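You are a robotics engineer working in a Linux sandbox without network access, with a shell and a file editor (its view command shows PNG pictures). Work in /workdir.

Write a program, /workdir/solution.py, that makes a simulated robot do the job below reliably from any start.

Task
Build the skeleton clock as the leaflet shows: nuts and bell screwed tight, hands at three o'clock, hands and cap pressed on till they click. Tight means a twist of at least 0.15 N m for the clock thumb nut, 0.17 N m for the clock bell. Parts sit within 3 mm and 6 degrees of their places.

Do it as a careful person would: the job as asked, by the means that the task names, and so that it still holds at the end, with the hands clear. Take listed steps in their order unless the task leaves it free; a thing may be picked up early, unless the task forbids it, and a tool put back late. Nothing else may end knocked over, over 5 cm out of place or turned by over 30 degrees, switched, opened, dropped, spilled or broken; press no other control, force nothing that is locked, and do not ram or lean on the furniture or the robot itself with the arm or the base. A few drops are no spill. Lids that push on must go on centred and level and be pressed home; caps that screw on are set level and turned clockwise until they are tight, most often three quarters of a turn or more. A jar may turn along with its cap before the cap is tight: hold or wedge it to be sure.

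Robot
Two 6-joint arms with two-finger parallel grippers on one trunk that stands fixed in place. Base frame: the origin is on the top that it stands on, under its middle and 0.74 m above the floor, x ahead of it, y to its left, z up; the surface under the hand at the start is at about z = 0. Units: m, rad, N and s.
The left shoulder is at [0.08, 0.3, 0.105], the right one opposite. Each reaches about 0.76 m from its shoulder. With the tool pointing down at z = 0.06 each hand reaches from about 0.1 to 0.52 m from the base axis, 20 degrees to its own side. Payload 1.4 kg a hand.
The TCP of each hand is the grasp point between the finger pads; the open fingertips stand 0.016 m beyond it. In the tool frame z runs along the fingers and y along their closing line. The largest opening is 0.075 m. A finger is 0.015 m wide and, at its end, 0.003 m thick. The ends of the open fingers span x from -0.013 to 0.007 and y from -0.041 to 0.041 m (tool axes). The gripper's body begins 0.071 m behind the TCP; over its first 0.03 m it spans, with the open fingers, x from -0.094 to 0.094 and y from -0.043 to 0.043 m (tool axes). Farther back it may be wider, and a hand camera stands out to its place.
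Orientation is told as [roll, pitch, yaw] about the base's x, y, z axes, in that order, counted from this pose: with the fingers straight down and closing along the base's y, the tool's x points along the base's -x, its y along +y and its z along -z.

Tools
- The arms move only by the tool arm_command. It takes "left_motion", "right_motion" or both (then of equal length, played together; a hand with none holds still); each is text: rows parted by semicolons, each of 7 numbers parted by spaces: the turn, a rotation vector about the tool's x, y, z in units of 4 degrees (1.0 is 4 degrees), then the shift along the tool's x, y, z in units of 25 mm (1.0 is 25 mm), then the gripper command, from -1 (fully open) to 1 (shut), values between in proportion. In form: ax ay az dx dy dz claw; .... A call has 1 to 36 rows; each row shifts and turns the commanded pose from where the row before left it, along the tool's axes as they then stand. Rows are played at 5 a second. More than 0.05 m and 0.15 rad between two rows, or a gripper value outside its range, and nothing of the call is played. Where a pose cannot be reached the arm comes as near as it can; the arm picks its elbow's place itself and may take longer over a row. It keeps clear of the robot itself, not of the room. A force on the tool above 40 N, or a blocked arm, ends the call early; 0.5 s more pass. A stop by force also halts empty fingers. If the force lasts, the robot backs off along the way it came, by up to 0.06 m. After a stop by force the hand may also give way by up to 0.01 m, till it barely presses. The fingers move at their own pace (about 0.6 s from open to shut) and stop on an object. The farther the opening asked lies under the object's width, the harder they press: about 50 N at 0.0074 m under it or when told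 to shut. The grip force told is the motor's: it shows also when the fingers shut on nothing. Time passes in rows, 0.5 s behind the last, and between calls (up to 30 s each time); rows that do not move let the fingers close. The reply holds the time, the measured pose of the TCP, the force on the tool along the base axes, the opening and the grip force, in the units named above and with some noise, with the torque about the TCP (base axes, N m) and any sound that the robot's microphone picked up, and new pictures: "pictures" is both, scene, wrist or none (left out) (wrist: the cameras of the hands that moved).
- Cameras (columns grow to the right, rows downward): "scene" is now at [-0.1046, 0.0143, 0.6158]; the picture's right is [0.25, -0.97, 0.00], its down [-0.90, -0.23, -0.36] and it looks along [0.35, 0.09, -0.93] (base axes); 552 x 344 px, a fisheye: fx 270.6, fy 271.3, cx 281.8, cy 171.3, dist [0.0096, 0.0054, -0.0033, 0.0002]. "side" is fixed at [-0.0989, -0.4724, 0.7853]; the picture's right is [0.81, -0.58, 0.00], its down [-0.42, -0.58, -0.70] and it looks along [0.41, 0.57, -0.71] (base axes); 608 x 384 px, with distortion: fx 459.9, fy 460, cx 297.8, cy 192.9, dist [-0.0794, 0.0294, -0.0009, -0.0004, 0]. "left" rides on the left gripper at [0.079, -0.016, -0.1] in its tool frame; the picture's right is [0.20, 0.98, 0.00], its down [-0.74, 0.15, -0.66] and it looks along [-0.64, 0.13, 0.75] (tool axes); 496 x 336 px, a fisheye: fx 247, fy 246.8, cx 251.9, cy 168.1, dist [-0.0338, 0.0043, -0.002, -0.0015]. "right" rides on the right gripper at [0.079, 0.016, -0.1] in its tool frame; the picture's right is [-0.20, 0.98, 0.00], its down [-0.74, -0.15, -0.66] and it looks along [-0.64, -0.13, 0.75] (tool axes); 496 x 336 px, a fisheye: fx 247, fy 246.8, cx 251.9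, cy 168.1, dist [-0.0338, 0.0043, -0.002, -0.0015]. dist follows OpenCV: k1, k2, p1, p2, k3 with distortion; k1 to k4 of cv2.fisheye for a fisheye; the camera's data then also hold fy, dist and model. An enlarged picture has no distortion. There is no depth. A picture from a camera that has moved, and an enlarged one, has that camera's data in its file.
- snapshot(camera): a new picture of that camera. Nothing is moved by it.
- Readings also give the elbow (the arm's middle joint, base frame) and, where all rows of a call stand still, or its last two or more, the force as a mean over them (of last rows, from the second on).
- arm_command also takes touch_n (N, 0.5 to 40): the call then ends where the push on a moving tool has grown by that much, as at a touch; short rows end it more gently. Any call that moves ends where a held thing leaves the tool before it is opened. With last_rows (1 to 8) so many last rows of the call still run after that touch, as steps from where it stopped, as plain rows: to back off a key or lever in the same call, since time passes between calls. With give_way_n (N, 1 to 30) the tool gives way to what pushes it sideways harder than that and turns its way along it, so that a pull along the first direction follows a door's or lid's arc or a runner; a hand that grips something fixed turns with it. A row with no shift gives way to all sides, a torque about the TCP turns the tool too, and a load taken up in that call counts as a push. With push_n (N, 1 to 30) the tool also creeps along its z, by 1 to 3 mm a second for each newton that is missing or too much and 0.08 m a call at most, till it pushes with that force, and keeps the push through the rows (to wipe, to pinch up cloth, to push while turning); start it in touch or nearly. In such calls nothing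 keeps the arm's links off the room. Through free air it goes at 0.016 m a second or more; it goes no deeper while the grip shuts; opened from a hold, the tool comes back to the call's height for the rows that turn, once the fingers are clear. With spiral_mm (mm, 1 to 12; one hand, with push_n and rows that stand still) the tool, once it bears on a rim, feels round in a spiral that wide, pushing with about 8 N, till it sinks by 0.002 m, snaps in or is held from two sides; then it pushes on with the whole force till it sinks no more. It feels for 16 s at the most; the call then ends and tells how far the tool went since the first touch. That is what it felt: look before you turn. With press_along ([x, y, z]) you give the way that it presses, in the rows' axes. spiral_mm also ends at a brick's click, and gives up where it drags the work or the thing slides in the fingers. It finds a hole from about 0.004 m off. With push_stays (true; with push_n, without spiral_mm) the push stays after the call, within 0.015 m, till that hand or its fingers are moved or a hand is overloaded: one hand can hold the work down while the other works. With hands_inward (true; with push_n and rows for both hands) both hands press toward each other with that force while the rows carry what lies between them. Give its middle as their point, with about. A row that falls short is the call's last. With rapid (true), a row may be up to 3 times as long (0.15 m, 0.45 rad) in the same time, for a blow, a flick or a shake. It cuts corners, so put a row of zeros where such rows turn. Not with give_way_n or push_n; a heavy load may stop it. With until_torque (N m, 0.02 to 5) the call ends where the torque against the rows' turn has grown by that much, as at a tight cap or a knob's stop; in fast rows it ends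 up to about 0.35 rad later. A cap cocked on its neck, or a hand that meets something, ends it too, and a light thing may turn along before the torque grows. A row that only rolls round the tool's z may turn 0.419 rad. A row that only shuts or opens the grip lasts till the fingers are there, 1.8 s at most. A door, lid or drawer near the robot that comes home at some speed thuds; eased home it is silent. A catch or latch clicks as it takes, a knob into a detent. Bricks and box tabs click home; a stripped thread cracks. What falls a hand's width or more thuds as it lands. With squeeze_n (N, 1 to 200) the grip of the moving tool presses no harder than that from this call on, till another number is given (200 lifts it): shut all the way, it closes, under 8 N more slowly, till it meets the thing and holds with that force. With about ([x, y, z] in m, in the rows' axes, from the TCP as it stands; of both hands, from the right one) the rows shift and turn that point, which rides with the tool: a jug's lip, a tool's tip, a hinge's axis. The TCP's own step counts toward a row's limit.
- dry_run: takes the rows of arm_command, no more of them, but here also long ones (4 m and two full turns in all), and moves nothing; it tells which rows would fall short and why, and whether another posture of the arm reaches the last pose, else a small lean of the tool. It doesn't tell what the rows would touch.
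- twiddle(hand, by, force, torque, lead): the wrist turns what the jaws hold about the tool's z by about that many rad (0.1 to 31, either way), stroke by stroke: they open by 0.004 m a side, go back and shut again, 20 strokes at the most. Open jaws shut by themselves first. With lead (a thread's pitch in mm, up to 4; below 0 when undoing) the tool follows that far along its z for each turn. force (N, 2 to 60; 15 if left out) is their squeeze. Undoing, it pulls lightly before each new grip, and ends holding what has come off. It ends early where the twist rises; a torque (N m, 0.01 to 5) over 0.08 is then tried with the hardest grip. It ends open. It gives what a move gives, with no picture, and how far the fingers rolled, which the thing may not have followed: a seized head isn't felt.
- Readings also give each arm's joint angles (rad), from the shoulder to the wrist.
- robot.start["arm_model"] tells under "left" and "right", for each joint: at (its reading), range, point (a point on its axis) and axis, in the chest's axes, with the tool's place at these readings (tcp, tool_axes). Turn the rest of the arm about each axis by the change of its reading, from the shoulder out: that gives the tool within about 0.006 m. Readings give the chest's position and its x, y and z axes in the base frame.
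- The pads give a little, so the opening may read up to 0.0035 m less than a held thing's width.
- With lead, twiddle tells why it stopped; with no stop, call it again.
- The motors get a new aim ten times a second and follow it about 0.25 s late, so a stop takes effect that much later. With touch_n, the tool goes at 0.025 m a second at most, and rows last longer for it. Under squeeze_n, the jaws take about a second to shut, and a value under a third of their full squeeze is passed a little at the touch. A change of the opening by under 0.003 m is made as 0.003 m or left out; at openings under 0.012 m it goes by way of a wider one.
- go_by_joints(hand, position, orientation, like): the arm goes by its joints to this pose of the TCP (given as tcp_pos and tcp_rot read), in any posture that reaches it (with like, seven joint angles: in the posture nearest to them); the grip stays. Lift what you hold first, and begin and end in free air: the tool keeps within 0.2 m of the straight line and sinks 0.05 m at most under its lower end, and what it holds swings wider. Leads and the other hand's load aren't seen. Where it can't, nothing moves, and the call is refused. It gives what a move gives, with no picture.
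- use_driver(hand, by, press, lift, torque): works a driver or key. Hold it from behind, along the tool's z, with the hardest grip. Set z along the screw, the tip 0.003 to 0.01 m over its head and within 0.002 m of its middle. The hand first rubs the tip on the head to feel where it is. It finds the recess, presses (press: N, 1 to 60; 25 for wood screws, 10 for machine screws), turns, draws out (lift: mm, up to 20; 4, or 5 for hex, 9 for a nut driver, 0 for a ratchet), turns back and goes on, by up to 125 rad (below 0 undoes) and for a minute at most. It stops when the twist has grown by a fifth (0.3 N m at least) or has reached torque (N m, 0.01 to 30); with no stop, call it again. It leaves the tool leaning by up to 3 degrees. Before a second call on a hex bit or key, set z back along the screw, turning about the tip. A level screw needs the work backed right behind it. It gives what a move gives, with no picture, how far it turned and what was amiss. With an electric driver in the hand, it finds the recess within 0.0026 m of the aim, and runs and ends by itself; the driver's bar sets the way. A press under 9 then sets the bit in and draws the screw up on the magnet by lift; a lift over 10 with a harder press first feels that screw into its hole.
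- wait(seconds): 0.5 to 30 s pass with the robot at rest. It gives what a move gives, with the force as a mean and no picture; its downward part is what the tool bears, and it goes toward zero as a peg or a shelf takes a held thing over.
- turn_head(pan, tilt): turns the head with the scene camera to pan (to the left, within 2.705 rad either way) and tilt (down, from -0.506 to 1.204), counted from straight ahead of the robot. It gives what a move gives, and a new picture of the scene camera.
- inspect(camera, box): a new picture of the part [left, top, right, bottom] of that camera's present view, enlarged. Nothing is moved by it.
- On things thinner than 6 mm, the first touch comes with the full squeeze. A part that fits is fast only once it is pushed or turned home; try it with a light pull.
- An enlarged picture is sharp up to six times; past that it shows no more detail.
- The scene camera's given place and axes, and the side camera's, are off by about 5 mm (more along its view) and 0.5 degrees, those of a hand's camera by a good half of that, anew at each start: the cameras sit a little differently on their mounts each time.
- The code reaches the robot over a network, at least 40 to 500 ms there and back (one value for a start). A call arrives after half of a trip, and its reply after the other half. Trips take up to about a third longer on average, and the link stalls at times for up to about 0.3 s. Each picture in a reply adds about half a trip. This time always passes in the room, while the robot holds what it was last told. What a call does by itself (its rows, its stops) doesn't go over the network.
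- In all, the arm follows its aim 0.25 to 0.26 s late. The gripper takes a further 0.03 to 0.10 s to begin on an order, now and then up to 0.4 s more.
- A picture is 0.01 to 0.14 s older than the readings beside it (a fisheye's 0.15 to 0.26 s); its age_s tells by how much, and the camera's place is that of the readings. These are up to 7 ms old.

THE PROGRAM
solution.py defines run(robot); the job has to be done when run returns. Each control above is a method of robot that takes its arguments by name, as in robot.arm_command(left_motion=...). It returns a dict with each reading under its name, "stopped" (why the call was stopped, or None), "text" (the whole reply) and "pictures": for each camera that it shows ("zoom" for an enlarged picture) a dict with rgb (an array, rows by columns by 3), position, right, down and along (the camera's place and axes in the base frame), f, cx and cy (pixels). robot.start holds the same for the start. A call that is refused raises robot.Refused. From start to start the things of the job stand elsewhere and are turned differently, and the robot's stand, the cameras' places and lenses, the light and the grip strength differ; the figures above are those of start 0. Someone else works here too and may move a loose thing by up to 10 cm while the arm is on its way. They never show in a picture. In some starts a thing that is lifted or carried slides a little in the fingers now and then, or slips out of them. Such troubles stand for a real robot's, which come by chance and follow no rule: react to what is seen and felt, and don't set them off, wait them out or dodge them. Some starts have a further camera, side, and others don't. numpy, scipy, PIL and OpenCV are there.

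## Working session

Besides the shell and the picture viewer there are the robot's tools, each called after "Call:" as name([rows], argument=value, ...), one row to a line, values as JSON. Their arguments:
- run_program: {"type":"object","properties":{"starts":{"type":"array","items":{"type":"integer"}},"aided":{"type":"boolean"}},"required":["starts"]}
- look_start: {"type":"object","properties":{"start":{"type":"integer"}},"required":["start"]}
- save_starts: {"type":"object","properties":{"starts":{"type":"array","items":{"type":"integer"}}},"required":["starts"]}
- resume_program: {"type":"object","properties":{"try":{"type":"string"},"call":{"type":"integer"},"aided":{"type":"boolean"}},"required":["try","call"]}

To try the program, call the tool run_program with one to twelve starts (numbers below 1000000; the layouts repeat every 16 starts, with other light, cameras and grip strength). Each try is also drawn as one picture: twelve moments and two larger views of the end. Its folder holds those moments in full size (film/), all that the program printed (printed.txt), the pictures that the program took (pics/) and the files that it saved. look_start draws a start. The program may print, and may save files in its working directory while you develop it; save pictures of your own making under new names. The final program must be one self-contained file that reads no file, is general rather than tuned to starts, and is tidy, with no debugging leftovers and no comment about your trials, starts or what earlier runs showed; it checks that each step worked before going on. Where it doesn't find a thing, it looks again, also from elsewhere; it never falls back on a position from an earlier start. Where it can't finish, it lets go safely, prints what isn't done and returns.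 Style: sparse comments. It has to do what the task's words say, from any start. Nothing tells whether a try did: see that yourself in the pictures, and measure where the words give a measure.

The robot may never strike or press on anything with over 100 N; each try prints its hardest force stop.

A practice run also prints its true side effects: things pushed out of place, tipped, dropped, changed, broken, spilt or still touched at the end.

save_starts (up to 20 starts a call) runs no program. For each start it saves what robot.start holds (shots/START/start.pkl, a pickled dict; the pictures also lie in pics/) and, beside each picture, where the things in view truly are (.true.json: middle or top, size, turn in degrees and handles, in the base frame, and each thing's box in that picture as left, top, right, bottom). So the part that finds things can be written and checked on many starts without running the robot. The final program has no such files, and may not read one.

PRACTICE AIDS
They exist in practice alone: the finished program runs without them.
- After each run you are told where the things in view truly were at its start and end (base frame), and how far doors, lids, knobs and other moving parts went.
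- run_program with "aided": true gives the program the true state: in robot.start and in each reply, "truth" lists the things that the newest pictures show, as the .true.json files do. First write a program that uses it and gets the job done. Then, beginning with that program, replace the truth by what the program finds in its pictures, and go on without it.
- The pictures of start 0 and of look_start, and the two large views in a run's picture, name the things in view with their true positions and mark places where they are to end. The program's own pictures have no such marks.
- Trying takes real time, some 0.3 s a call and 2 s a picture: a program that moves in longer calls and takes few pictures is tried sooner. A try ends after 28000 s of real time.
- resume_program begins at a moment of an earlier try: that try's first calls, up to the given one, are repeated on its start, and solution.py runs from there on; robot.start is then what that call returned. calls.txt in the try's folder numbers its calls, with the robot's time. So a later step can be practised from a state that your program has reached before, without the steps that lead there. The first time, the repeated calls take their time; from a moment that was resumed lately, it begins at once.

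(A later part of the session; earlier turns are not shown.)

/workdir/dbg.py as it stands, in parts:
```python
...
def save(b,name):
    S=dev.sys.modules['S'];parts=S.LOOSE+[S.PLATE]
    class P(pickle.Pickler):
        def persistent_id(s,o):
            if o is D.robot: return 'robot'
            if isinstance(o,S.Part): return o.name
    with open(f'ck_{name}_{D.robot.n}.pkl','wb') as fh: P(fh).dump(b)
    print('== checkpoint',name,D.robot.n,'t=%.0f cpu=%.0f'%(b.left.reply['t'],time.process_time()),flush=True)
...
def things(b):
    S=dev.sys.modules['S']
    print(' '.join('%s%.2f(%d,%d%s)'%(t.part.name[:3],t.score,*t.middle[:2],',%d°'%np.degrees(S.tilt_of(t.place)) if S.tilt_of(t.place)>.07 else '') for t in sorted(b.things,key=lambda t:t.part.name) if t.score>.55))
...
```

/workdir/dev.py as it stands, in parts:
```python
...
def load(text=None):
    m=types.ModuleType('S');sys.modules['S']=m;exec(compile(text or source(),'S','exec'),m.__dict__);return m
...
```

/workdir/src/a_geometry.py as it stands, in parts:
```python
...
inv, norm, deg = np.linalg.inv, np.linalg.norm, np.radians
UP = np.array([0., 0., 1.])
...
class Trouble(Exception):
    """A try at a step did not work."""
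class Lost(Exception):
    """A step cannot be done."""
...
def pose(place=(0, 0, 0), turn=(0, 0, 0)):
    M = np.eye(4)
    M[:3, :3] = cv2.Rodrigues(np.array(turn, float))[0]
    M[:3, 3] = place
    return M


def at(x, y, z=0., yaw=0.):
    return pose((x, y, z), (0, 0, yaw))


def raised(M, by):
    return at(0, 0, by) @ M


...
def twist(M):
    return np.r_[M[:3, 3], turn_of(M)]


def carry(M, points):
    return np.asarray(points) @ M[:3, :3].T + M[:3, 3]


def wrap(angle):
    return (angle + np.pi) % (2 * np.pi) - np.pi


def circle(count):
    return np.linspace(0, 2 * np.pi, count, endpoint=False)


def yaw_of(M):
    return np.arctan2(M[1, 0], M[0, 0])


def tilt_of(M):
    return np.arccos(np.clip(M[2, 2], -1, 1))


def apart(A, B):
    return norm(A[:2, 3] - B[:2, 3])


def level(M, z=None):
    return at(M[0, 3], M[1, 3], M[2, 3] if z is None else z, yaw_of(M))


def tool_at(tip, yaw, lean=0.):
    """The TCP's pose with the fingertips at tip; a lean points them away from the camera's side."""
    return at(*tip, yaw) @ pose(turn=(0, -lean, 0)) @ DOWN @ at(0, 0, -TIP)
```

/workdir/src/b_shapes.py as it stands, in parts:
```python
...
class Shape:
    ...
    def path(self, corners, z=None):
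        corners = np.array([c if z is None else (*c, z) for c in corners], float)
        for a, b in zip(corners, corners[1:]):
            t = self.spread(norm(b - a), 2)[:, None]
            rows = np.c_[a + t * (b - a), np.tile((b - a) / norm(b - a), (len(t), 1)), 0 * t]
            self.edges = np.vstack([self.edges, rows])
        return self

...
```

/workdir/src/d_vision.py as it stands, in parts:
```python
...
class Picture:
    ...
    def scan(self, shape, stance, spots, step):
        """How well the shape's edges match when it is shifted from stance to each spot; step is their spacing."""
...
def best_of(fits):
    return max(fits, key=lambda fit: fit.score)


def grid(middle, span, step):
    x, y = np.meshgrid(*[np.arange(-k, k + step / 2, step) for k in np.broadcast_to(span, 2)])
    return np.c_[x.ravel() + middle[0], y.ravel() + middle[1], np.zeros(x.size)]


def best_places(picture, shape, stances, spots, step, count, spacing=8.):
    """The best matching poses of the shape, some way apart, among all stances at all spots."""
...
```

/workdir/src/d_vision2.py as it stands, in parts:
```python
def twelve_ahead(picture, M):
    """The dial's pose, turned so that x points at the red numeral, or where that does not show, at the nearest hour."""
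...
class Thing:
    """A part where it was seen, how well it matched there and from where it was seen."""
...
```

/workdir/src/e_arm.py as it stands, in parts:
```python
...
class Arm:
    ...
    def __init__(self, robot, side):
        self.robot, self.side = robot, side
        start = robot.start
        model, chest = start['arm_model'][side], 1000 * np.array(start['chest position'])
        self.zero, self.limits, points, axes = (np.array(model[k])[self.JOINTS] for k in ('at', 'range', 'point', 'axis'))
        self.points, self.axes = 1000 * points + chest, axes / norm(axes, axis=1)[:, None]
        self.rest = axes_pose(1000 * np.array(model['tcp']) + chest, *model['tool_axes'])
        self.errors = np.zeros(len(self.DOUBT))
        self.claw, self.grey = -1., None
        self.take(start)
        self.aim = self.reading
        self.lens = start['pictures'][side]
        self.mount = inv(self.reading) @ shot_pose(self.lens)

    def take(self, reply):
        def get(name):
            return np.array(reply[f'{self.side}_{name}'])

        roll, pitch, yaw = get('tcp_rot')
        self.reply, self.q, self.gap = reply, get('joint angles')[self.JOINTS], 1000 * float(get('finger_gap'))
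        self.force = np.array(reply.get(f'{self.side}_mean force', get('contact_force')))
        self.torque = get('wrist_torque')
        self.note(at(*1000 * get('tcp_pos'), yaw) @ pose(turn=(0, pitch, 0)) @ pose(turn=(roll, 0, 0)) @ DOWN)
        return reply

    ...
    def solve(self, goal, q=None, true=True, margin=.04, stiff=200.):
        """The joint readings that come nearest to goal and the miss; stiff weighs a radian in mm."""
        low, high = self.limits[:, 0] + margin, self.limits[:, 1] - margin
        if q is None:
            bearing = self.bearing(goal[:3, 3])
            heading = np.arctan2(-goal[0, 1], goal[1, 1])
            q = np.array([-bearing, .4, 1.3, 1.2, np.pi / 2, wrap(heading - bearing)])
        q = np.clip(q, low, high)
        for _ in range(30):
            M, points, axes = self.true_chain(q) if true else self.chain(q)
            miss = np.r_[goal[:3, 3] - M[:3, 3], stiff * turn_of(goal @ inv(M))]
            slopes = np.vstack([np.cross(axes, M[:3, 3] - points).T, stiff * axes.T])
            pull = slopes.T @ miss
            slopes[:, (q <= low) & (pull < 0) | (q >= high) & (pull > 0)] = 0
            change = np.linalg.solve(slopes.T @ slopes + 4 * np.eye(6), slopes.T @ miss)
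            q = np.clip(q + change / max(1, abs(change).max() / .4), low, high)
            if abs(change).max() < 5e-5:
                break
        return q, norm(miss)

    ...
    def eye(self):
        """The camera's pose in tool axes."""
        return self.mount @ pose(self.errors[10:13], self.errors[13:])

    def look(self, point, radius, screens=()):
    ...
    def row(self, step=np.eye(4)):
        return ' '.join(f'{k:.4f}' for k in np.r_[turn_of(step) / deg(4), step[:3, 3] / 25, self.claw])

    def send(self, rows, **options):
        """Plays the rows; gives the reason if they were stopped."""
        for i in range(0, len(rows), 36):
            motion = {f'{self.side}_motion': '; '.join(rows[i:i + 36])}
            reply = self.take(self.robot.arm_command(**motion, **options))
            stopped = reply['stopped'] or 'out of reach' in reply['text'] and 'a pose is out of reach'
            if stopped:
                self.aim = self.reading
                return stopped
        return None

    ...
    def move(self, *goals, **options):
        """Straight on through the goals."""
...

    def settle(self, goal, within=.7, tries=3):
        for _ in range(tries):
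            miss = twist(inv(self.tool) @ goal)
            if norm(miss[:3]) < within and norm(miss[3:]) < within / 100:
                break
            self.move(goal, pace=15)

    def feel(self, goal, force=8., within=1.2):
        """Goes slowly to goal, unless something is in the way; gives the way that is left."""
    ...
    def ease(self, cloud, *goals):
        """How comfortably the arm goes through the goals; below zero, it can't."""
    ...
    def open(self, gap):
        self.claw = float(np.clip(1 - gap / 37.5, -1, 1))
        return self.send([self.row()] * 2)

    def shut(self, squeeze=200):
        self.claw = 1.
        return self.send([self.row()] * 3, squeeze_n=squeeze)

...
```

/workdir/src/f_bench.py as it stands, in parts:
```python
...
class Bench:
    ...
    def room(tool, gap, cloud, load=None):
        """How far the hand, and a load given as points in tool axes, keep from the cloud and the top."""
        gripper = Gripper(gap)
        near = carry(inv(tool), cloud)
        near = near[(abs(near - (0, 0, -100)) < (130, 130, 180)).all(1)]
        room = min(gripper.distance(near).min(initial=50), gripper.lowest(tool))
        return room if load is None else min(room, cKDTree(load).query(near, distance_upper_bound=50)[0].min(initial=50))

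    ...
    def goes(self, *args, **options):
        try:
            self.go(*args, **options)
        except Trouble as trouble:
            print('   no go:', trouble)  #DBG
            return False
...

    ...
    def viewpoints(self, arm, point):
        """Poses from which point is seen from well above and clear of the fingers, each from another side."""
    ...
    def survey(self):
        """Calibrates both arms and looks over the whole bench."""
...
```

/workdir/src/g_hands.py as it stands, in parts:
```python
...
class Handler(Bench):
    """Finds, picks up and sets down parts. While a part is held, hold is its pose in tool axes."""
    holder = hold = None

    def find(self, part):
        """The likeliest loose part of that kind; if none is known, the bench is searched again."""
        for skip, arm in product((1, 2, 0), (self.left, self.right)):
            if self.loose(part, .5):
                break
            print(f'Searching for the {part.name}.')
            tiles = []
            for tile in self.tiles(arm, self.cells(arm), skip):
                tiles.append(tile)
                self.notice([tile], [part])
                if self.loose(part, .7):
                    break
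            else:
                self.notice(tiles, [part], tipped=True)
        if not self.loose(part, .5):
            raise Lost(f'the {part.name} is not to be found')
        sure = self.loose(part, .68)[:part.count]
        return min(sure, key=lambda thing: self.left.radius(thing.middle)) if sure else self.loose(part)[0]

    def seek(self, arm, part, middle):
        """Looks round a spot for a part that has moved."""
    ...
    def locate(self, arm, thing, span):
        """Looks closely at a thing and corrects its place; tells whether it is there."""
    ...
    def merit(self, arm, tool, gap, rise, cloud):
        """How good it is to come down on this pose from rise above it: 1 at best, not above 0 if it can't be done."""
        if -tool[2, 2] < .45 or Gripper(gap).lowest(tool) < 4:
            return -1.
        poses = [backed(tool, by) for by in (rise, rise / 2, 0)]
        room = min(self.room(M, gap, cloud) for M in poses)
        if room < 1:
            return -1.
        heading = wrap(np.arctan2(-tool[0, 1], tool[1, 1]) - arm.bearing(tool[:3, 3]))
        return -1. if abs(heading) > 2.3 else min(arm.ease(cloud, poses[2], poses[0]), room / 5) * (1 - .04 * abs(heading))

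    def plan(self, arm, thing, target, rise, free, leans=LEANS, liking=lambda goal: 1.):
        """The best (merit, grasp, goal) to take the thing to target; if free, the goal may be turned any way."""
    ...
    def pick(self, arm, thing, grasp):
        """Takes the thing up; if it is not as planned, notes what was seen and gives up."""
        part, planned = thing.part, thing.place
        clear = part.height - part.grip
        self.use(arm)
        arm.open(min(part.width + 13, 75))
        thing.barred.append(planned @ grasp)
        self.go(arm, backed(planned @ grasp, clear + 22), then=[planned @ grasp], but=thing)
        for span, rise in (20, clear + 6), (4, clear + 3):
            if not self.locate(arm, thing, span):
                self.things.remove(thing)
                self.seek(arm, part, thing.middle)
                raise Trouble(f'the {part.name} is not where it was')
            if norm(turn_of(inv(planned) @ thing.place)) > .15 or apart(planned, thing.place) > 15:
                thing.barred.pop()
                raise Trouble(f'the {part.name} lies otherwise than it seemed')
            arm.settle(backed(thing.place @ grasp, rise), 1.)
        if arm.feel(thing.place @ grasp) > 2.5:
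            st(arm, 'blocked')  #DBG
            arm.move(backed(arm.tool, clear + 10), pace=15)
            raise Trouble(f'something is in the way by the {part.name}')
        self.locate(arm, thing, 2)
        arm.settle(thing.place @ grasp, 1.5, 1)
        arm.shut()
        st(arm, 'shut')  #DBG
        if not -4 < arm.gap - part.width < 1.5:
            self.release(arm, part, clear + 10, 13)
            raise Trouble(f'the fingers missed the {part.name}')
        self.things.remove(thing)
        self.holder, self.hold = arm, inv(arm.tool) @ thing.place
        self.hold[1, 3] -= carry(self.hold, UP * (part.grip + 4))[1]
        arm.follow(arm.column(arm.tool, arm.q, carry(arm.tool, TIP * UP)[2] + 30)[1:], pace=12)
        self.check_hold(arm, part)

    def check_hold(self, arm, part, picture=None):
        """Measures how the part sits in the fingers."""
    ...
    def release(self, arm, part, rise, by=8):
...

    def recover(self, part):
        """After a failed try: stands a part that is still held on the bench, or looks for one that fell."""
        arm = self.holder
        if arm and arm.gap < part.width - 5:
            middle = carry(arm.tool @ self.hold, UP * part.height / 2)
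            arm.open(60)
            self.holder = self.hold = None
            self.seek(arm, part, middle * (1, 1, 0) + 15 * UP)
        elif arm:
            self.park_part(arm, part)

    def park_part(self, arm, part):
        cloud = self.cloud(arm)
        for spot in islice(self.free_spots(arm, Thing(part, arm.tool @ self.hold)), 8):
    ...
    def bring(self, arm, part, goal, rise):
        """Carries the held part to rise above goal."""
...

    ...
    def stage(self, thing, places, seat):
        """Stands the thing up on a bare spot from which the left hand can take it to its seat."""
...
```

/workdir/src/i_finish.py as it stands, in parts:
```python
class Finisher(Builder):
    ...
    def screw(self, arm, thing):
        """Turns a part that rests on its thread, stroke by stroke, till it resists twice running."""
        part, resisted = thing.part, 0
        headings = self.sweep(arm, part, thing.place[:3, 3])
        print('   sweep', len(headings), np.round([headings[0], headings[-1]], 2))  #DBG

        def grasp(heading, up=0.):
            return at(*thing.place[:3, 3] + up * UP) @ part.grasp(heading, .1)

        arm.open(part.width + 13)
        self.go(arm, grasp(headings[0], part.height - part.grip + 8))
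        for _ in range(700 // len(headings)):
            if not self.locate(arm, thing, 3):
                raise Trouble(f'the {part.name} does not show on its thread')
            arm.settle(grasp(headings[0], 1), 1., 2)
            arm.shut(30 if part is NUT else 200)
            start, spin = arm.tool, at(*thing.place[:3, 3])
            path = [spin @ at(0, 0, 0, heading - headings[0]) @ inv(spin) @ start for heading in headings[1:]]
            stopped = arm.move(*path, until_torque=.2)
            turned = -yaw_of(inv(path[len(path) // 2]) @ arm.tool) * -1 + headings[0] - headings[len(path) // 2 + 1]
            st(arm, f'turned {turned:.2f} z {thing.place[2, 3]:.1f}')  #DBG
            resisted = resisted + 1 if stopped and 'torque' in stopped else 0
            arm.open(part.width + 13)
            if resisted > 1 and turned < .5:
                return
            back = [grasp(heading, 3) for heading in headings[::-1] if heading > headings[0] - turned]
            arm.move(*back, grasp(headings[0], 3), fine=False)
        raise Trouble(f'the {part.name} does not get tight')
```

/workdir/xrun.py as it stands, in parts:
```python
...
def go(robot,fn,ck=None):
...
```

```bash
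cd /workdir; d=$(ls -d runs/*_start5 | tail -1); echo $d; grep -v -E '_base|_hold|as much as was asked|_locate|dry_run' $d/out.txt | cut -c1-200 | tail -50
```

```text
runs/032_start5
   663 set down tip [115.4 2.8 8.3] lag [-0.0 0.0 0.0] F [3.7 2.9 1.8] M [-0.04 0.04 0.07] gap 14.8 stopped in row 3 (right hand): the force
plan hour hand [116.   3.  11.] 1.0 tilt 0 merit 0.5 lean 0.25
   681 shut tip [118.1 -1.0 9.7] lag [-0.6 -2.1 -0.5] F [0.6 -3.4 0.9] M [0.09 -0.01 0.01] gap 14.0 
   miss [0.24 0.27 9.43] [0.64 1.23 0.1 ]
   miss [ 2.19 -0.26  4.73] [ 0.55  0.04 -0.22]
   miss [-0.81 -1.05  2.15] [-0.1  -0.21  0.07]
   miss [-0.76 -0.67  2.13] [-0.07 -0.39  0.48]
   miss [ 1.58 -0.75  1.9 ] [-0.1  -0.62  0.35]
   miss [2.19 0.64 1.82] [-0.17 -0.44 -0.19]
   miss [0.8  0.11 0.87] [-0.07 -0.19 -0.03]
   702 entered 3.8 tip [307.4 126.7 115.6] lag [-0.0 0.0 0.0] F [-4.5 2.2 5.3] M [0.02 0.02 -0.01] gap 14.0 stopped in row 3 (left hand): the force 
   miss [0.86 1.62 5.25] [ 0.56 -0.49  0.77]
   miss [0.06 0.11 5.28] [ 0.09 -0.31  0.81]
   miss [-0.3   0.58  4.33] [ 0.04 -0.1   0.18]
   miss [-1.43 -1.55  1.68] [-0.38  0.32  0.08]
   miss [-0.84 -1.04  0.65] [-0.28  0.31 -0.07]
   miss [-0.61 -1.4   0.72] [-0.24  0.34 -0.02]
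   miss [ 0.26 -0.12  0.83] [0.02 0.16 0.21]
   717 entered 1.7 tip [309.6 124.2 113.6] lag [-1.1 0.9 0.5] F [3.8 -2.8 1.9] M [0.08 0.03 0.07] gap 14.0 
entered hour hand [  0.27  -0.73  82.7   -0.12  -0.11 -89.58]
   718 entered tip [309.5 123.9 113.4] lag [-1.0 1.1 0.2] F [3.8 -2.8 1.9] M [0.08 0.03 0.07] gap 14.0 
left 2.376385710726712
down hour hand [ -0.3    0.12  58.89   0.04   0.02 -89.47]
   721 down tip [309.0 124.4 89.4] lag [0.3 0.2 0.1] F [0.9 -0.6 3.9] M [-0.02 -0.05 -0.01] gap 14.0 stopped in row 3 (left hand): the force 
== checkpoint f 721 t=939 cpu=16
['stopped', 'text', 't', 'chest position', 'chest axes', 'head pan, tilt', 'pictures']
push6 hour hand [ -0.17   0.17  59.04  -0.27  -0.09 -89.25]
   723 push6 tip [309.1 124.6 88.6] lag [0.1 0.1 -0.7] F [0.0 -0.1 7.6] M [-0.02 0.01 0.04] gap 14.0 
['stopped', 'text', 't', 'chest position', 'chest axes', 'head pan, tilt', 'pictures']
push10 hour hand [ -0.05   0.15  59.19  -0.11  -0.16 -89.43]
   725 push10 tip [309.3 124.4 88.4] lag [0.2 0.0 -1.1] F [0.2 -0.4 11.6] M [-0.09 0.00 -0.03] gap 14.0 
['stopped', 'text', 't', 'chest position', 'chest axes', 'head pan, tilt', 'pictures']
push14 hour hand [ -0.01   0.11  59.08   0.    -0.07 -89.39]
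   727 push14 tip [309.4 124.4 88.1] lag [0.2 -0.1 -1.4] F [-0.9 -0.0 15.2] M [-0.18 -0.14 -0.03] gap 14.0 
   > 728 arm_command heard: snap
['stopped', 'text', 't', 'chest position', 'chest axes', 'head pan, tilt', 'heard', 'pictures']
push18 hour hand [ -0.25   0.04  57.89   0.37   0.15 -89.94]
   729 push18 tip [309.3 125.0 86.9] lag [-0.6 -0.2 -2.5] F [0.4 -0.7 18.5] M [-0.12 -0.06 -0.03] gap 13.7 
['stopped', 'text', 't', 'chest position', 'chest axes', 'head pan, tilt', 'pictures']
push24 hour hand [  0.03   0.1   58.66   0.24   0.46 -89.42]
   731 push24 tip [308.7 125.3 83.6] lag [-1.7 0.2 -5.7] F [-0.9 -0.6 23.0] M [-0.25 -0.08 -0.10] gap 13.7 
['stopped', 'text', 't', 'chest position', 'chest axes', 'head pan, tilt', 'pictures']
push30 hour hand [ -0.13  -0.07  57.85   0.72   0.18 -89.68]
   733 push30 tip [307.6 126.1 81.5] lag [-3.2 0.8 -7.6] F [-1.1 -0.5 29.9] M [-0.33 -0.17 -0.14] gap 13.7 
   > 734 arm_command stops so far: 1, the hardest at 45 N | stopped in row 1 (left hand): the force on the tool passed its limit at 45 N (the readings are from after the stop); the commanded pose is n
   > 735 arm_command stops so far: 1, the hardest at 45 N
   > 736 arm_command stops so far: 1, the hardest at 45 N
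   0738_seated hour h 0.78/194 [-0.1 0.3 0.8 -0.1 -0.2 0.8] tilt0
[  0.27   0.07  58.78  -0.25  -0.08 -89.2 ]
== checkpoint g 738 t=970 cpu=23
```

```bash
cd /workdir
rm src/i_finish.py; cat > src/h_build.py <<'E'
# ---------------------------------------------------------------- building

TIGHT = {NUT: .15, BELL: .17}
TRAVEL = {NUT: 6, BELL: 3, HOUR: 1, MINUTE: 1, CAP: 1}


class Builder(Handler):
    """Puts the parts on the clock. Seats are poses in the base's axes; at rise above its seat, a part meets its pin."""
    drift = np.eye(4)

    def sight(self, arm, point, part, place):
        """A picture of the clock round a point on it, and the base's pose as it shows behind the part."""
        screens, doubt = [(part.shape, place)], (3, 3, 3, .015, .015, .02)
        picture = arm.look(carry(self.base, point), 90)
        fit = Fit(self.clock, self.base @ self.drift, [picture], doubt, 2, screens)
        if fit.score < .62:
            stances = [at(0, 0, self.base[2, 3] + up, yaw_of(self.base) + turn)
                       for up, turn in product(range(-6, 7, 3), (-.09, -.045, 0, .045, .09))]
            starts = [M for _, M in best_places(picture, self.clock, stances, grid(self.base[:2, 3], 24, 2), 2, 4, 4)]
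            fit = best_of([fit] + [Fit(self.clock, M, [picture], doubt, 2, screens) for M in [self.base] + starts])
        fit = Fit(self.clock, fit.pose, [picture], (1, 1, 1, .006, .006, .006), .7, screens)
        dbg('base', picture, None, fit, self.base, self.clock, screens)  #DBG
        if fit.score < .45:
            raise Trouble('the clock does not show where it was')
        if apart(fit.pose, self.base) > 4:
            self.base = level(fit.pose, self.base[2, 3])
        self.drift = inv(self.base) @ fit.pose
        return picture, fit.pose

    def line_up(self, arm, part, seat, rise):
        """Brings the held part to just over its pin, by sight; gives the seat's pose as seen."""
        for gap in 3, 2, 2, 2, 2, 2, None:
            picture, base = self.sight(arm, carry(seat, UP * rise * .6), part, arm.tool @ self.hold)
            self.check_hold(arm, part, picture)
            goal = base @ seat
            miss = twist(inv(raised(goal, rise)) @ arm.tool @ self.hold)
            print('   miss', miss[:3].round(2), np.degrees(miss[3:]).round(2))  #DBG
            if not gap or norm(miss[:2]) < .55 and miss[2] < 4.5 and norm(miss[3:5]) < .012 and abs(miss[5]) * part.keyed < .012:
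                return goal
            arm.approach(raised(goal, rise + gap) @ inv(self.hold))

    def enter(self, arm, part, seat, rise):
        """Gets the held part over the tip of its pin."""
        for _ in range(5):
            goal = self.line_up(arm, part, seat, rise)
            left = arm.feel(raised(goal, max(rise - 7, -1)) @ inv(self.hold), 6, 2.5)
            st(arm, f'entered {left:.1f}')  #DBG
            if left < 3:
                return goal
            arm.move(raised(goal, rise + 6) @ inv(self.hold), pace=8)
        raise Trouble(f'the {part.name} does not go onto its pin')

    def thread(self, arm, part, seat, rises):
        """Lowers the held part down its pins till it rests."""
        for rise, onward in zip(rises, (*rises[1:], -8)):
            goal = self.enter(arm, part, seat, rise)
            left = arm.feel(raised(goal, onward + 7) @ inv(self.hold), 8, 2)
            st(arm, f'lowered {left:.1f}')  #DBG

    def seated(self, arm, part, seat, rise):
        """The part and its pose in the base's axes, if from some side it shows on its pin."""
        middle, radius = UP * part.height / 2, max(part.radius, part.height / 2)
        near = apart(arm.tool, self.base @ seat) < 25 and arm.tool[2, 2] < -.9
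        goals, best = list(islice(self.viewpoints(arm, carry(self.base @ seat, middle)), 3)), (.5, None, None)
        for goal in [None] * int(near) + goals:
            if goal is not None and not self.goes(arm, goal):
                continue
            _, base = self.sight(arm, seat[:3, 3], part, self.base @ seat)
            picture = arm.look(carry(base @ seat, middle), radius + 15, [(self.clock, base)])
            fit = Fit(part.shape, base @ seat, [picture], part.doubt(1, 2, .02), 1.5)
            if fit.score < .65:
                stances = [at(0, 0, up, turn) for up, turn in product(np.arange(0, rise, 2.5), circle(2 * part.turns if part.keyed else 1))]
                scores = [picture.scan(part.rough, base @ seat @ stance, np.zeros((1, 3)), 2)[0] for stance in stances]
                fit = best_of([fit] + [Fit(part.shape, base @ seat @ stances[i], [picture], part.doubt(1, 2, .04), 1.5)
                                       for i in np.argsort(scores)[-5:]])
            dbg('seated', picture, part, fit, base @ seat)  #DBG
            place = twelve_ahead(picture, fit.pose) if part is DIAL else fit.pose
            if fit.score > best[0] and fit.count > 50 and apart(place, base @ seat) < 5:
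                best = fit.score, Thing(part, place, eye=picture.camera[:3, 3]), inv(base) @ place
            if best[0] > .65:
                break
        return best[1:]

    def sweep(self, arm, part, axis):
        """The widest range of headings, clockwise, through which the hand can turn a part on this upright axis."""
        cloud, best, run = self.cloud(arm), [], []
        for heading in arm.bearing(axis) + np.arange(1.8, -1.65, -.1):
            tool = at(*axis) @ part.grasp(heading, .1)
            free = arm.ease(cloud, tool, raised(tool, 5)) > 0 and self.room(raised(tool, 2), part.width + 13, cloud) > 0
            run = run + [heading] if free else []
            best = max(best, run, key=len)
        if len(best) < 4:
            raise Trouble(f'there is no room to turn the {part.name}')
        return best

    def screw(self, arm, thing):
        """Turns a part that rests on its thread, stroke by stroke; tells whether it got tight."""
        part, drags, stops = thing.part, [], 0
        headings = self.sweep(arm, part, thing.place[:3, 3])

        def grasp(heading, up):
            return at(*thing.place[:3, 3] + up * UP) @ part.grasp(heading, .1)

        arm.open(part.width + 13)
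        self.go(arm, grasp(headings[0], part.height - part.grip + 8))
        for _ in range(100 * TRAVEL[part] // len(headings) + 4):
            if not self.locate(arm, thing, 3):
                raise Trouble(f'the {part.name} does not show on its thread')
            arm.settle(grasp(headings[0], 1), 1., 2)
            arm.shut(30 if part is NUT and not stops else 200)
            axis, start = thing.place[:3, 3], arm.tool
            stopped = arm.move(*(spun(start, axis, heading - headings[0]) for heading in headings[1:]), until_torque=.2)
            st(arm, f'turned z {thing.place[2, 3]:.1f}')  #DBG
            if stopped:
                stops += 1
                tight = self.tighten(arm, axis, np.median(drags or [.15]) + TIGHT[part] + .06)
                if tight or stops > 4:
                    self.release(arm, part, part.height - part.grip + 35, 13)
                    return tight
            else:
                drags.append(arm.torque[2])
            arm.open(part.width + 13)
            now = int(np.argmin(abs(wrap(headings - heading_of(arm.tool)))))
            arm.move(*(grasp(heading, 3) for heading in headings[now::-1]), fine=False)
        return False

    @staticmethod
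    def tighten(arm, axis, torque):
        """Turns on in small steps till the wrist holds this torque at rest."""
        arm.shut()
        held = 0
        for _ in range(12):
            arm.move(spun(arm.tool, axis, -.03), pace=10)
            st(arm, f'tighten {torque:.2f}')  #DBG
            held = held + 1 if arm.torque[2] > torque else 0
            if held > 1:
                return True
        return False

    def press(self, arm, thing):
        """Pushes on the part's top with the fingertips, either side of the arbor; tells whether it clicked."""
        part, cloud = thing.part, self.cloud(arm)

        def over(up, turn, lean):
            top = carry(thing.place, UP * part.height)
            return tool_at(top + up * UP, arm.bearing(top) + turn, lean) @ at(-3, 0)

        way = max(product((0, .6, -.6), (.1, .25)), key=lambda way: arm.ease(cloud, over(0, *way), over(15, *way)) - way[1])
        arm.open(20)
        self.go(arm, over(14, *way))
        for up in 6, 3:
            if not self.locate(arm, thing, 3):
                raise Trouble(f'the {part.name} does not show on the arbor')
            arm.approach(over(up, *way))
        arm.open(3 if part is CAP else 7)
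        arm.feel(over(-2, *way), 5)
        for force in 10, 15, 20, 25, 30, None:
            if arm.clicked:
                break
            if force:
                arm.send([arm.row()] * 10, push_n=force, press_along=[float(k) for k in -arm.tool[2, :3]])
            else:
                arm.move(raised(arm.tool, -4), pace=1)
            st(arm, f'pressed {force} {arm.reply.get("heard")}')  #DBG
        arm.move(over(5, *way), pace=3, fine=False)
        self.release(arm, part, 40)
        return arm.clicked

    def fetch(self, part, seat, rise, thing=None):
        """Gets such a part into the left hand, held so that it can go to the seat; gives the seat as it will be turned."""
        for _ in range(3):
            thing = thing or self.find(part)
            places = [thing.place]
            if part is PILLAR and tilt_of(thing.place) > .7:
                places.append(thing.place @ pose(UP * part.height, (np.pi, 0, 0)))
            for thing.place in places:
                merit, grasp, goal = self.plan(self.left, thing, self.base @ seat, rise + 12, not part.keyed)
                print('plan', part.name, thing.middle.round(), round(thing.score, 2), 'tilt %.0f' % np.degrees(tilt_of(thing.place)), 'merit', round(merit, 2), merit and 'lean %.2f' % -np.arcsin(grasp[2, 0]))  #DBG
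                if merit > .2:
                    self.pick(self.left, thing, grasp)
                    return inv(self.base) @ goal
            thing = self.stage(thing, places, self.base @ seat)
        raise Trouble(f'the {part.name} does not come within reach')

    def fit(self, part, seat, *rises):
        """Puts such a part on its seat and makes it fast; tells whether it was felt or heard to be fast."""
        arm, travel = self.left, TRAVEL.get(part, 0)
        rest, brought, fast, tries = raised(seat, travel), False, not travel, 0
        for _ in range(16):
            try:
                self.recover(part)
                thing, place = self.seated(arm, part, seat if fast else rest, rises[0]) if brought else (None, None)
                up = place[2, 3] - seat[2, 3] if thing else np.inf
                if thing and up < travel + 2 and tilt_of(place) < .07 and abs(yaw_of(inv(seat) @ place)) * part.keyed < .07:
                    if (fast or arm.clicked and part not in TIGHT) and up < 2 or tries > 2:
                        self.clock.add(part.shape, seat, edges=True)
                        return tries < 3 or fast and up < 2
                    tries += 1
                    fast = self.screw(arm, thing) if part in TIGHT else self.press(arm, thing)
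                    continue
                turned = self.fetch(part, rest, rises[0], thing)
                brought, fast, arm.clicked = True, not travel, False
                self.bring(arm, part, self.base @ turned, rises[0] + 10)
                self.thread(arm, part, turned, rises)
                self.release(arm, part, part.height - part.grip + 35)
            except Trouble as trouble:
                print(f'Trying again: {trouble}.')
        raise Lost(f'the {part.name} does not get into its place')

    def withdraw(self):
        """Lets go of whatever is held, on the bench if it can, and parks both arms."""
        for step in self.recover, lambda: self.use(self.right), lambda: self.use(self.left):
            try:
                step()
            except (Trouble, Lost) as trouble:
                print(f'While withdrawing: {trouble}.')


def steps():
    """The leaflet's steps: the part, its seat, and how far above its resting place it meets pins."""
    train = [(part, at(x, y), top) for part, (x, y, top) in zip((BARREL, BRASS, COPPER, ESCAPE, ANCHOR), PINS.values())]
    frame = [(PILLAR, at(x, y), 57) for x, y in STUDS] + [(PLATE, at(0, 0, 44), 44, 13)]
    fixings = [(NUT, at(x, y, 47), 4) for x, y in STUDS] + [(BELL, at(130, 0, 20), 21)]
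    face = [(DIAL, at(0, 0, 41), 41, 6), (HOUR, at(0, 0, 58, -np.pi / 2), 29), (MINUTE, at(0, 0, 68), 19), (CAP, at(0, 0, 78), 9)]
    return train + frame + fixings + face


def run(robot):
    builder, todo = Builder(robot), steps()
    try:
        builder.survey()
        while todo:
            if not builder.fit(*todo[0]):
                print(f'Not sure: the {todo[0][0].name} is in its place, but was not felt or heard to be fast.')
            del todo[0]
    except (Trouble, Lost) as trouble:
        print(f'Stopped: {trouble}. Not done: {", ".join(step[0].name for step in todo)}.')
    else:
        print('The clock is built.')
    builder.withdraw()
E
python - <<'E'
p='/workdir/src/a_geometry.py';s=open(p).read()
s=s.replace('''def tool_at(''','''def spun(M, axis, angle):
    """M, turned about the upright line through the point axis."""
    return at(*axis, angle) @ at(*-axis) @ M


def heading_of(tool):
    return np.arctan2(-tool[0, 1], tool[1, 1])


def tool_at(''')
open(p,'w').write(s)
p='/workdir/src/e_arm.py';s=open(p).read()
s=s.replace("""            heading = np.arctan2(-goal[0, 1], goal[1, 1])
            q = np.array([-bearing, .4, 1.3, 1.2, np.pi / 2, wrap(heading - bearing)])""","""            q = np.array([-bearing, .4, 1.3, 1.2, np.pi / 2, wrap(heading_of(goal) - bearing)])""")
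s=s.replace("""        self.claw, self.grey = -1., None
""","""        self.claw, self.grey, self.clicked = -1., None, False
""")
s=s.replace("""        self.torque = get('wrist_torque')
""","""        self.torque = get('wrist_torque')
        self.clicked |= any(sound in str(reply.get('heard')) for sound in ('snap', 'click'))
""")
s=s.replace("""    def settle(self, goal""","""    def approach(self, goal):
        \"\"\"Comes to goal from above and one side, so that the joints' friction always leaves the same error.\"\"\"
        bearing = self.bearing(goal[:3, 3])
        self.move(at(-3.5 * np.sin(bearing), 3.5 * np.cos(bearing), 7) @ goal, goal, pace=5)

    def settle(self, goal""")
s=s.replace("""            reply = self.take(self.robot.arm_command(**motion, **options))
""","""            try:
                reply = self.take(self.robot.arm_command(**motion, **options))
            except self.robot.Refused as refusal:
                raise Trouble(f'a move was refused: {refusal}')
""")
open(p,'w').write(s)
p='/workdir/src/g_hands.py';s=open(p).read()
s=s.replace("heading = wrap(np.arctan2(-tool[0, 1], tool[1, 1]) - arm.bearing(tool[:3, 3]))","heading = wrap(heading_of(tool) - arm.bearing(tool[:3, 3]))")
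s=s.replace("""                self.things.remove(thing)
                self.seek(arm, part, thing.middle)
                raise Trouble(f'the {part.name} is not where it was')""","""                self.forget(thing)
                self.seek(arm, part, thing.middle)
                raise Trouble(f'the {part.name} is not where it was')""")
s=s.replace("self.things.remove(thing)","self.forget(thing)")
s=s.replace("""    def find(self, part):""","""    def forget(self, thing):
        self.things = [other for other in self.things if other is not thing]

    def find(self, part):""")
s=s.replace("""        self.holder, self.hold = arm, inv(arm.tool) @ thing.place
""","""        self.holder, self.held, self.hold = arm, part, inv(arm.tool) @ thing.place
""")
s=s.replace("    holder = hold = None\n","    holder = held = hold = None\n")
s=s.replace('''    def recover(self, part):
        """After a failed try: stands a part that is still held on the bench, or looks for one that fell."""
        arm = self.holder
''','''    def recover(self):
        """After a failed try: stands a part that is still held on the bench, or looks for one that fell."""
        arm, part = self.holder, self.held
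''')
s=s.replace("""        elif arm:
            self.park_part(arm, part)
""","""        elif arm:
            self.park_part(arm, part)
        elif self.left.claw > .5:
            self.left.open(self.left.gap + 13)
""")
open(p,'w').write(s)
p='/workdir/src/h_build.py';s=open(p).read()
s=s.replace("self.recover(part)","self.recover()")
open(p,'w').write(s)
E
cat > solution.py <<'E'
import sys; sys.path.insert(0,'/workdir')
import xrun,dbg,numpy as np
def main(S,R,b):
    b.left.clicked=b.right.clicked=False
    b.clock.add(S.HOUR.shape,S.at(0,0,58,-np.pi/2),edges=True)
    for i,step in list(enumerate(S.steps()))[17:]+list(enumerate(S.steps()))[10:12]:
        print('fast',b.fit(*step));dbg.save(b,'%02d'%(i+1))
    b.withdraw()
def run(robot): xrun.go(robot,main,'032_start5/ck_g_738.pkl')
E
python -c "
import dev;S=dev.load();print([(i,s[0].name) for i,s in enumerate(S.steps())])"
```

```text
[(0, 'barrel'), (1, 'brass wheel'), (2, 'copper wheel'), (3, 'escape wheel'), (4, 'anchor'), (5, 'pillar'), (6, 'pillar'), (7, 'pillar'), (8, 'pillar'), (9, 'front plate'), (10, 'thumb nut'), (11, 'thumb nut'), (12, 'thumb nut'), (13, 'thumb nut'), (14, 'bell'), (15, 'dial'), (16, 'hour hand'), (17, 'minute hand'), (18, 'cap')]
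```

Call:
resume_program(try="032_start5", call=738)

```text
start 5: the program ran to its end; ended at 972 s after 0 calls; force stops 1, the hardest at 45 N; side effects: none; picture: runs/033_start5/film.png
truly, at the start (base frame, m): spring barrel middle [0.274, 0.519, 0.008], turned 80.0 degrees; large brass wheel middle [0.174, 0.284, 0.017], turned -20.0 degrees; copper wheel middle [0.122, 0.411, 0.019], turned -8.0 degrees; steel escape wheel middle [0.539, 0.474, 0.021], turned 23.0 degrees; blue anchor middle [0.277, 0.368, 0.031], turned -56.0 degrees; clock pillar middle [0.349, 0.59, 0.022], turned -111.0 degrees; clock pillar middle [0.353, 0.409, 0.032], turned -94.0 degrees; clock pillar middle [0.437, 0.302, 0.032], turned -4.0 degrees; clock pillar middle [0.381, 0.541, 0.022], turned -10.0 degrees; front plate middle [0.38, -0.055, 0.014], turned -90.0 degrees; enamel clock face middle [0.424, -0.231, 0.015], turned -102.0 degrees; clock thumb nut middle [0.094, 0.131, 0.007], turned 161.0 degrees; clock thumb nut middle [0.174, -0.079, 0.007], turned 45.0 degrees; clock thumb nut middle [0.204, -0.139, 0.007], turned -9.0 degrees; clock thumb nut middle [0.144, -0.13, 0.007], turned 125.0 degrees; short hour hand middle [0.206, -0.209, 0.005], turned -109.0 degrees
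truly, at the end (base frame, m): spring barrel middle [0.252, 0.13, 0.033], turned -147.0 degrees; large brass wheel middle [0.295, 0.13, 0.042], turned 38.0 degrees; copper wheel middle [0.323, 0.103, 0.044], turned -145.0 degrees; steel escape wheel middle [0.344, 0.13, 0.046], turned -23.0 degrees; blue anchor middle [0.368, 0.13, 0.046], turned -90.0 degrees; clock pillar middle [0.23, 0.185, 0.047], turned -142.0 degrees; clock pillar middle [0.38, 0.075, 0.047], turned -142.0 degrees; clock pillar middle [0.38, 0.185, 0.047], turned -21.0 degrees; clock pillar middle [0.23, 0.075, 0.047], turned -86.0 degrees; front plate middle [0.305, 0.13, 0.071], turned -90.0 degrees; enamel clock face middle [0.295, 0.129, 0.075], turned -90.0 degrees; clock thumb nut middle [0.094, 0.131, 0.007], turned 161.0 degrees; clock thumb nut middle [0.174, -0.079, 0.007], turned 45.0 degrees; clock thumb nut middle [0.204, -0.139, 0.007], turned -9.0 degrees; clock thumb nut middle [0.144, -0.13, 0.007], turned 125.0 degrees; short hour hand middle [0.295, 0.119, 0.088], turned -89.0 degrees
```

```bash
cd /workdir; d=$(ls -d runs/*_start5 | tail -1); echo $d; grep -v -E '_base|_hold|as much as was asked|_locate|dry_run' $d/out.txt | cut -c1-150 | head -90
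```

```text
runs/033_start5
Traceback (most recent call last):
  File "/workdir/xrun.py", line 6, in go
    try: fn(S,R,dbg.load('/workdir/runs/'+ck) if ck else S.Builder(R))
                ~~~~~~~~^^^^^^^^^^^^^^^^^^^^^
  File "/workdir/dbg.py", line 28, in load
    b=U(open(path,'rb')).load()
AttributeError: Can't get attribute 'Finisher' on <module 'S'>
```

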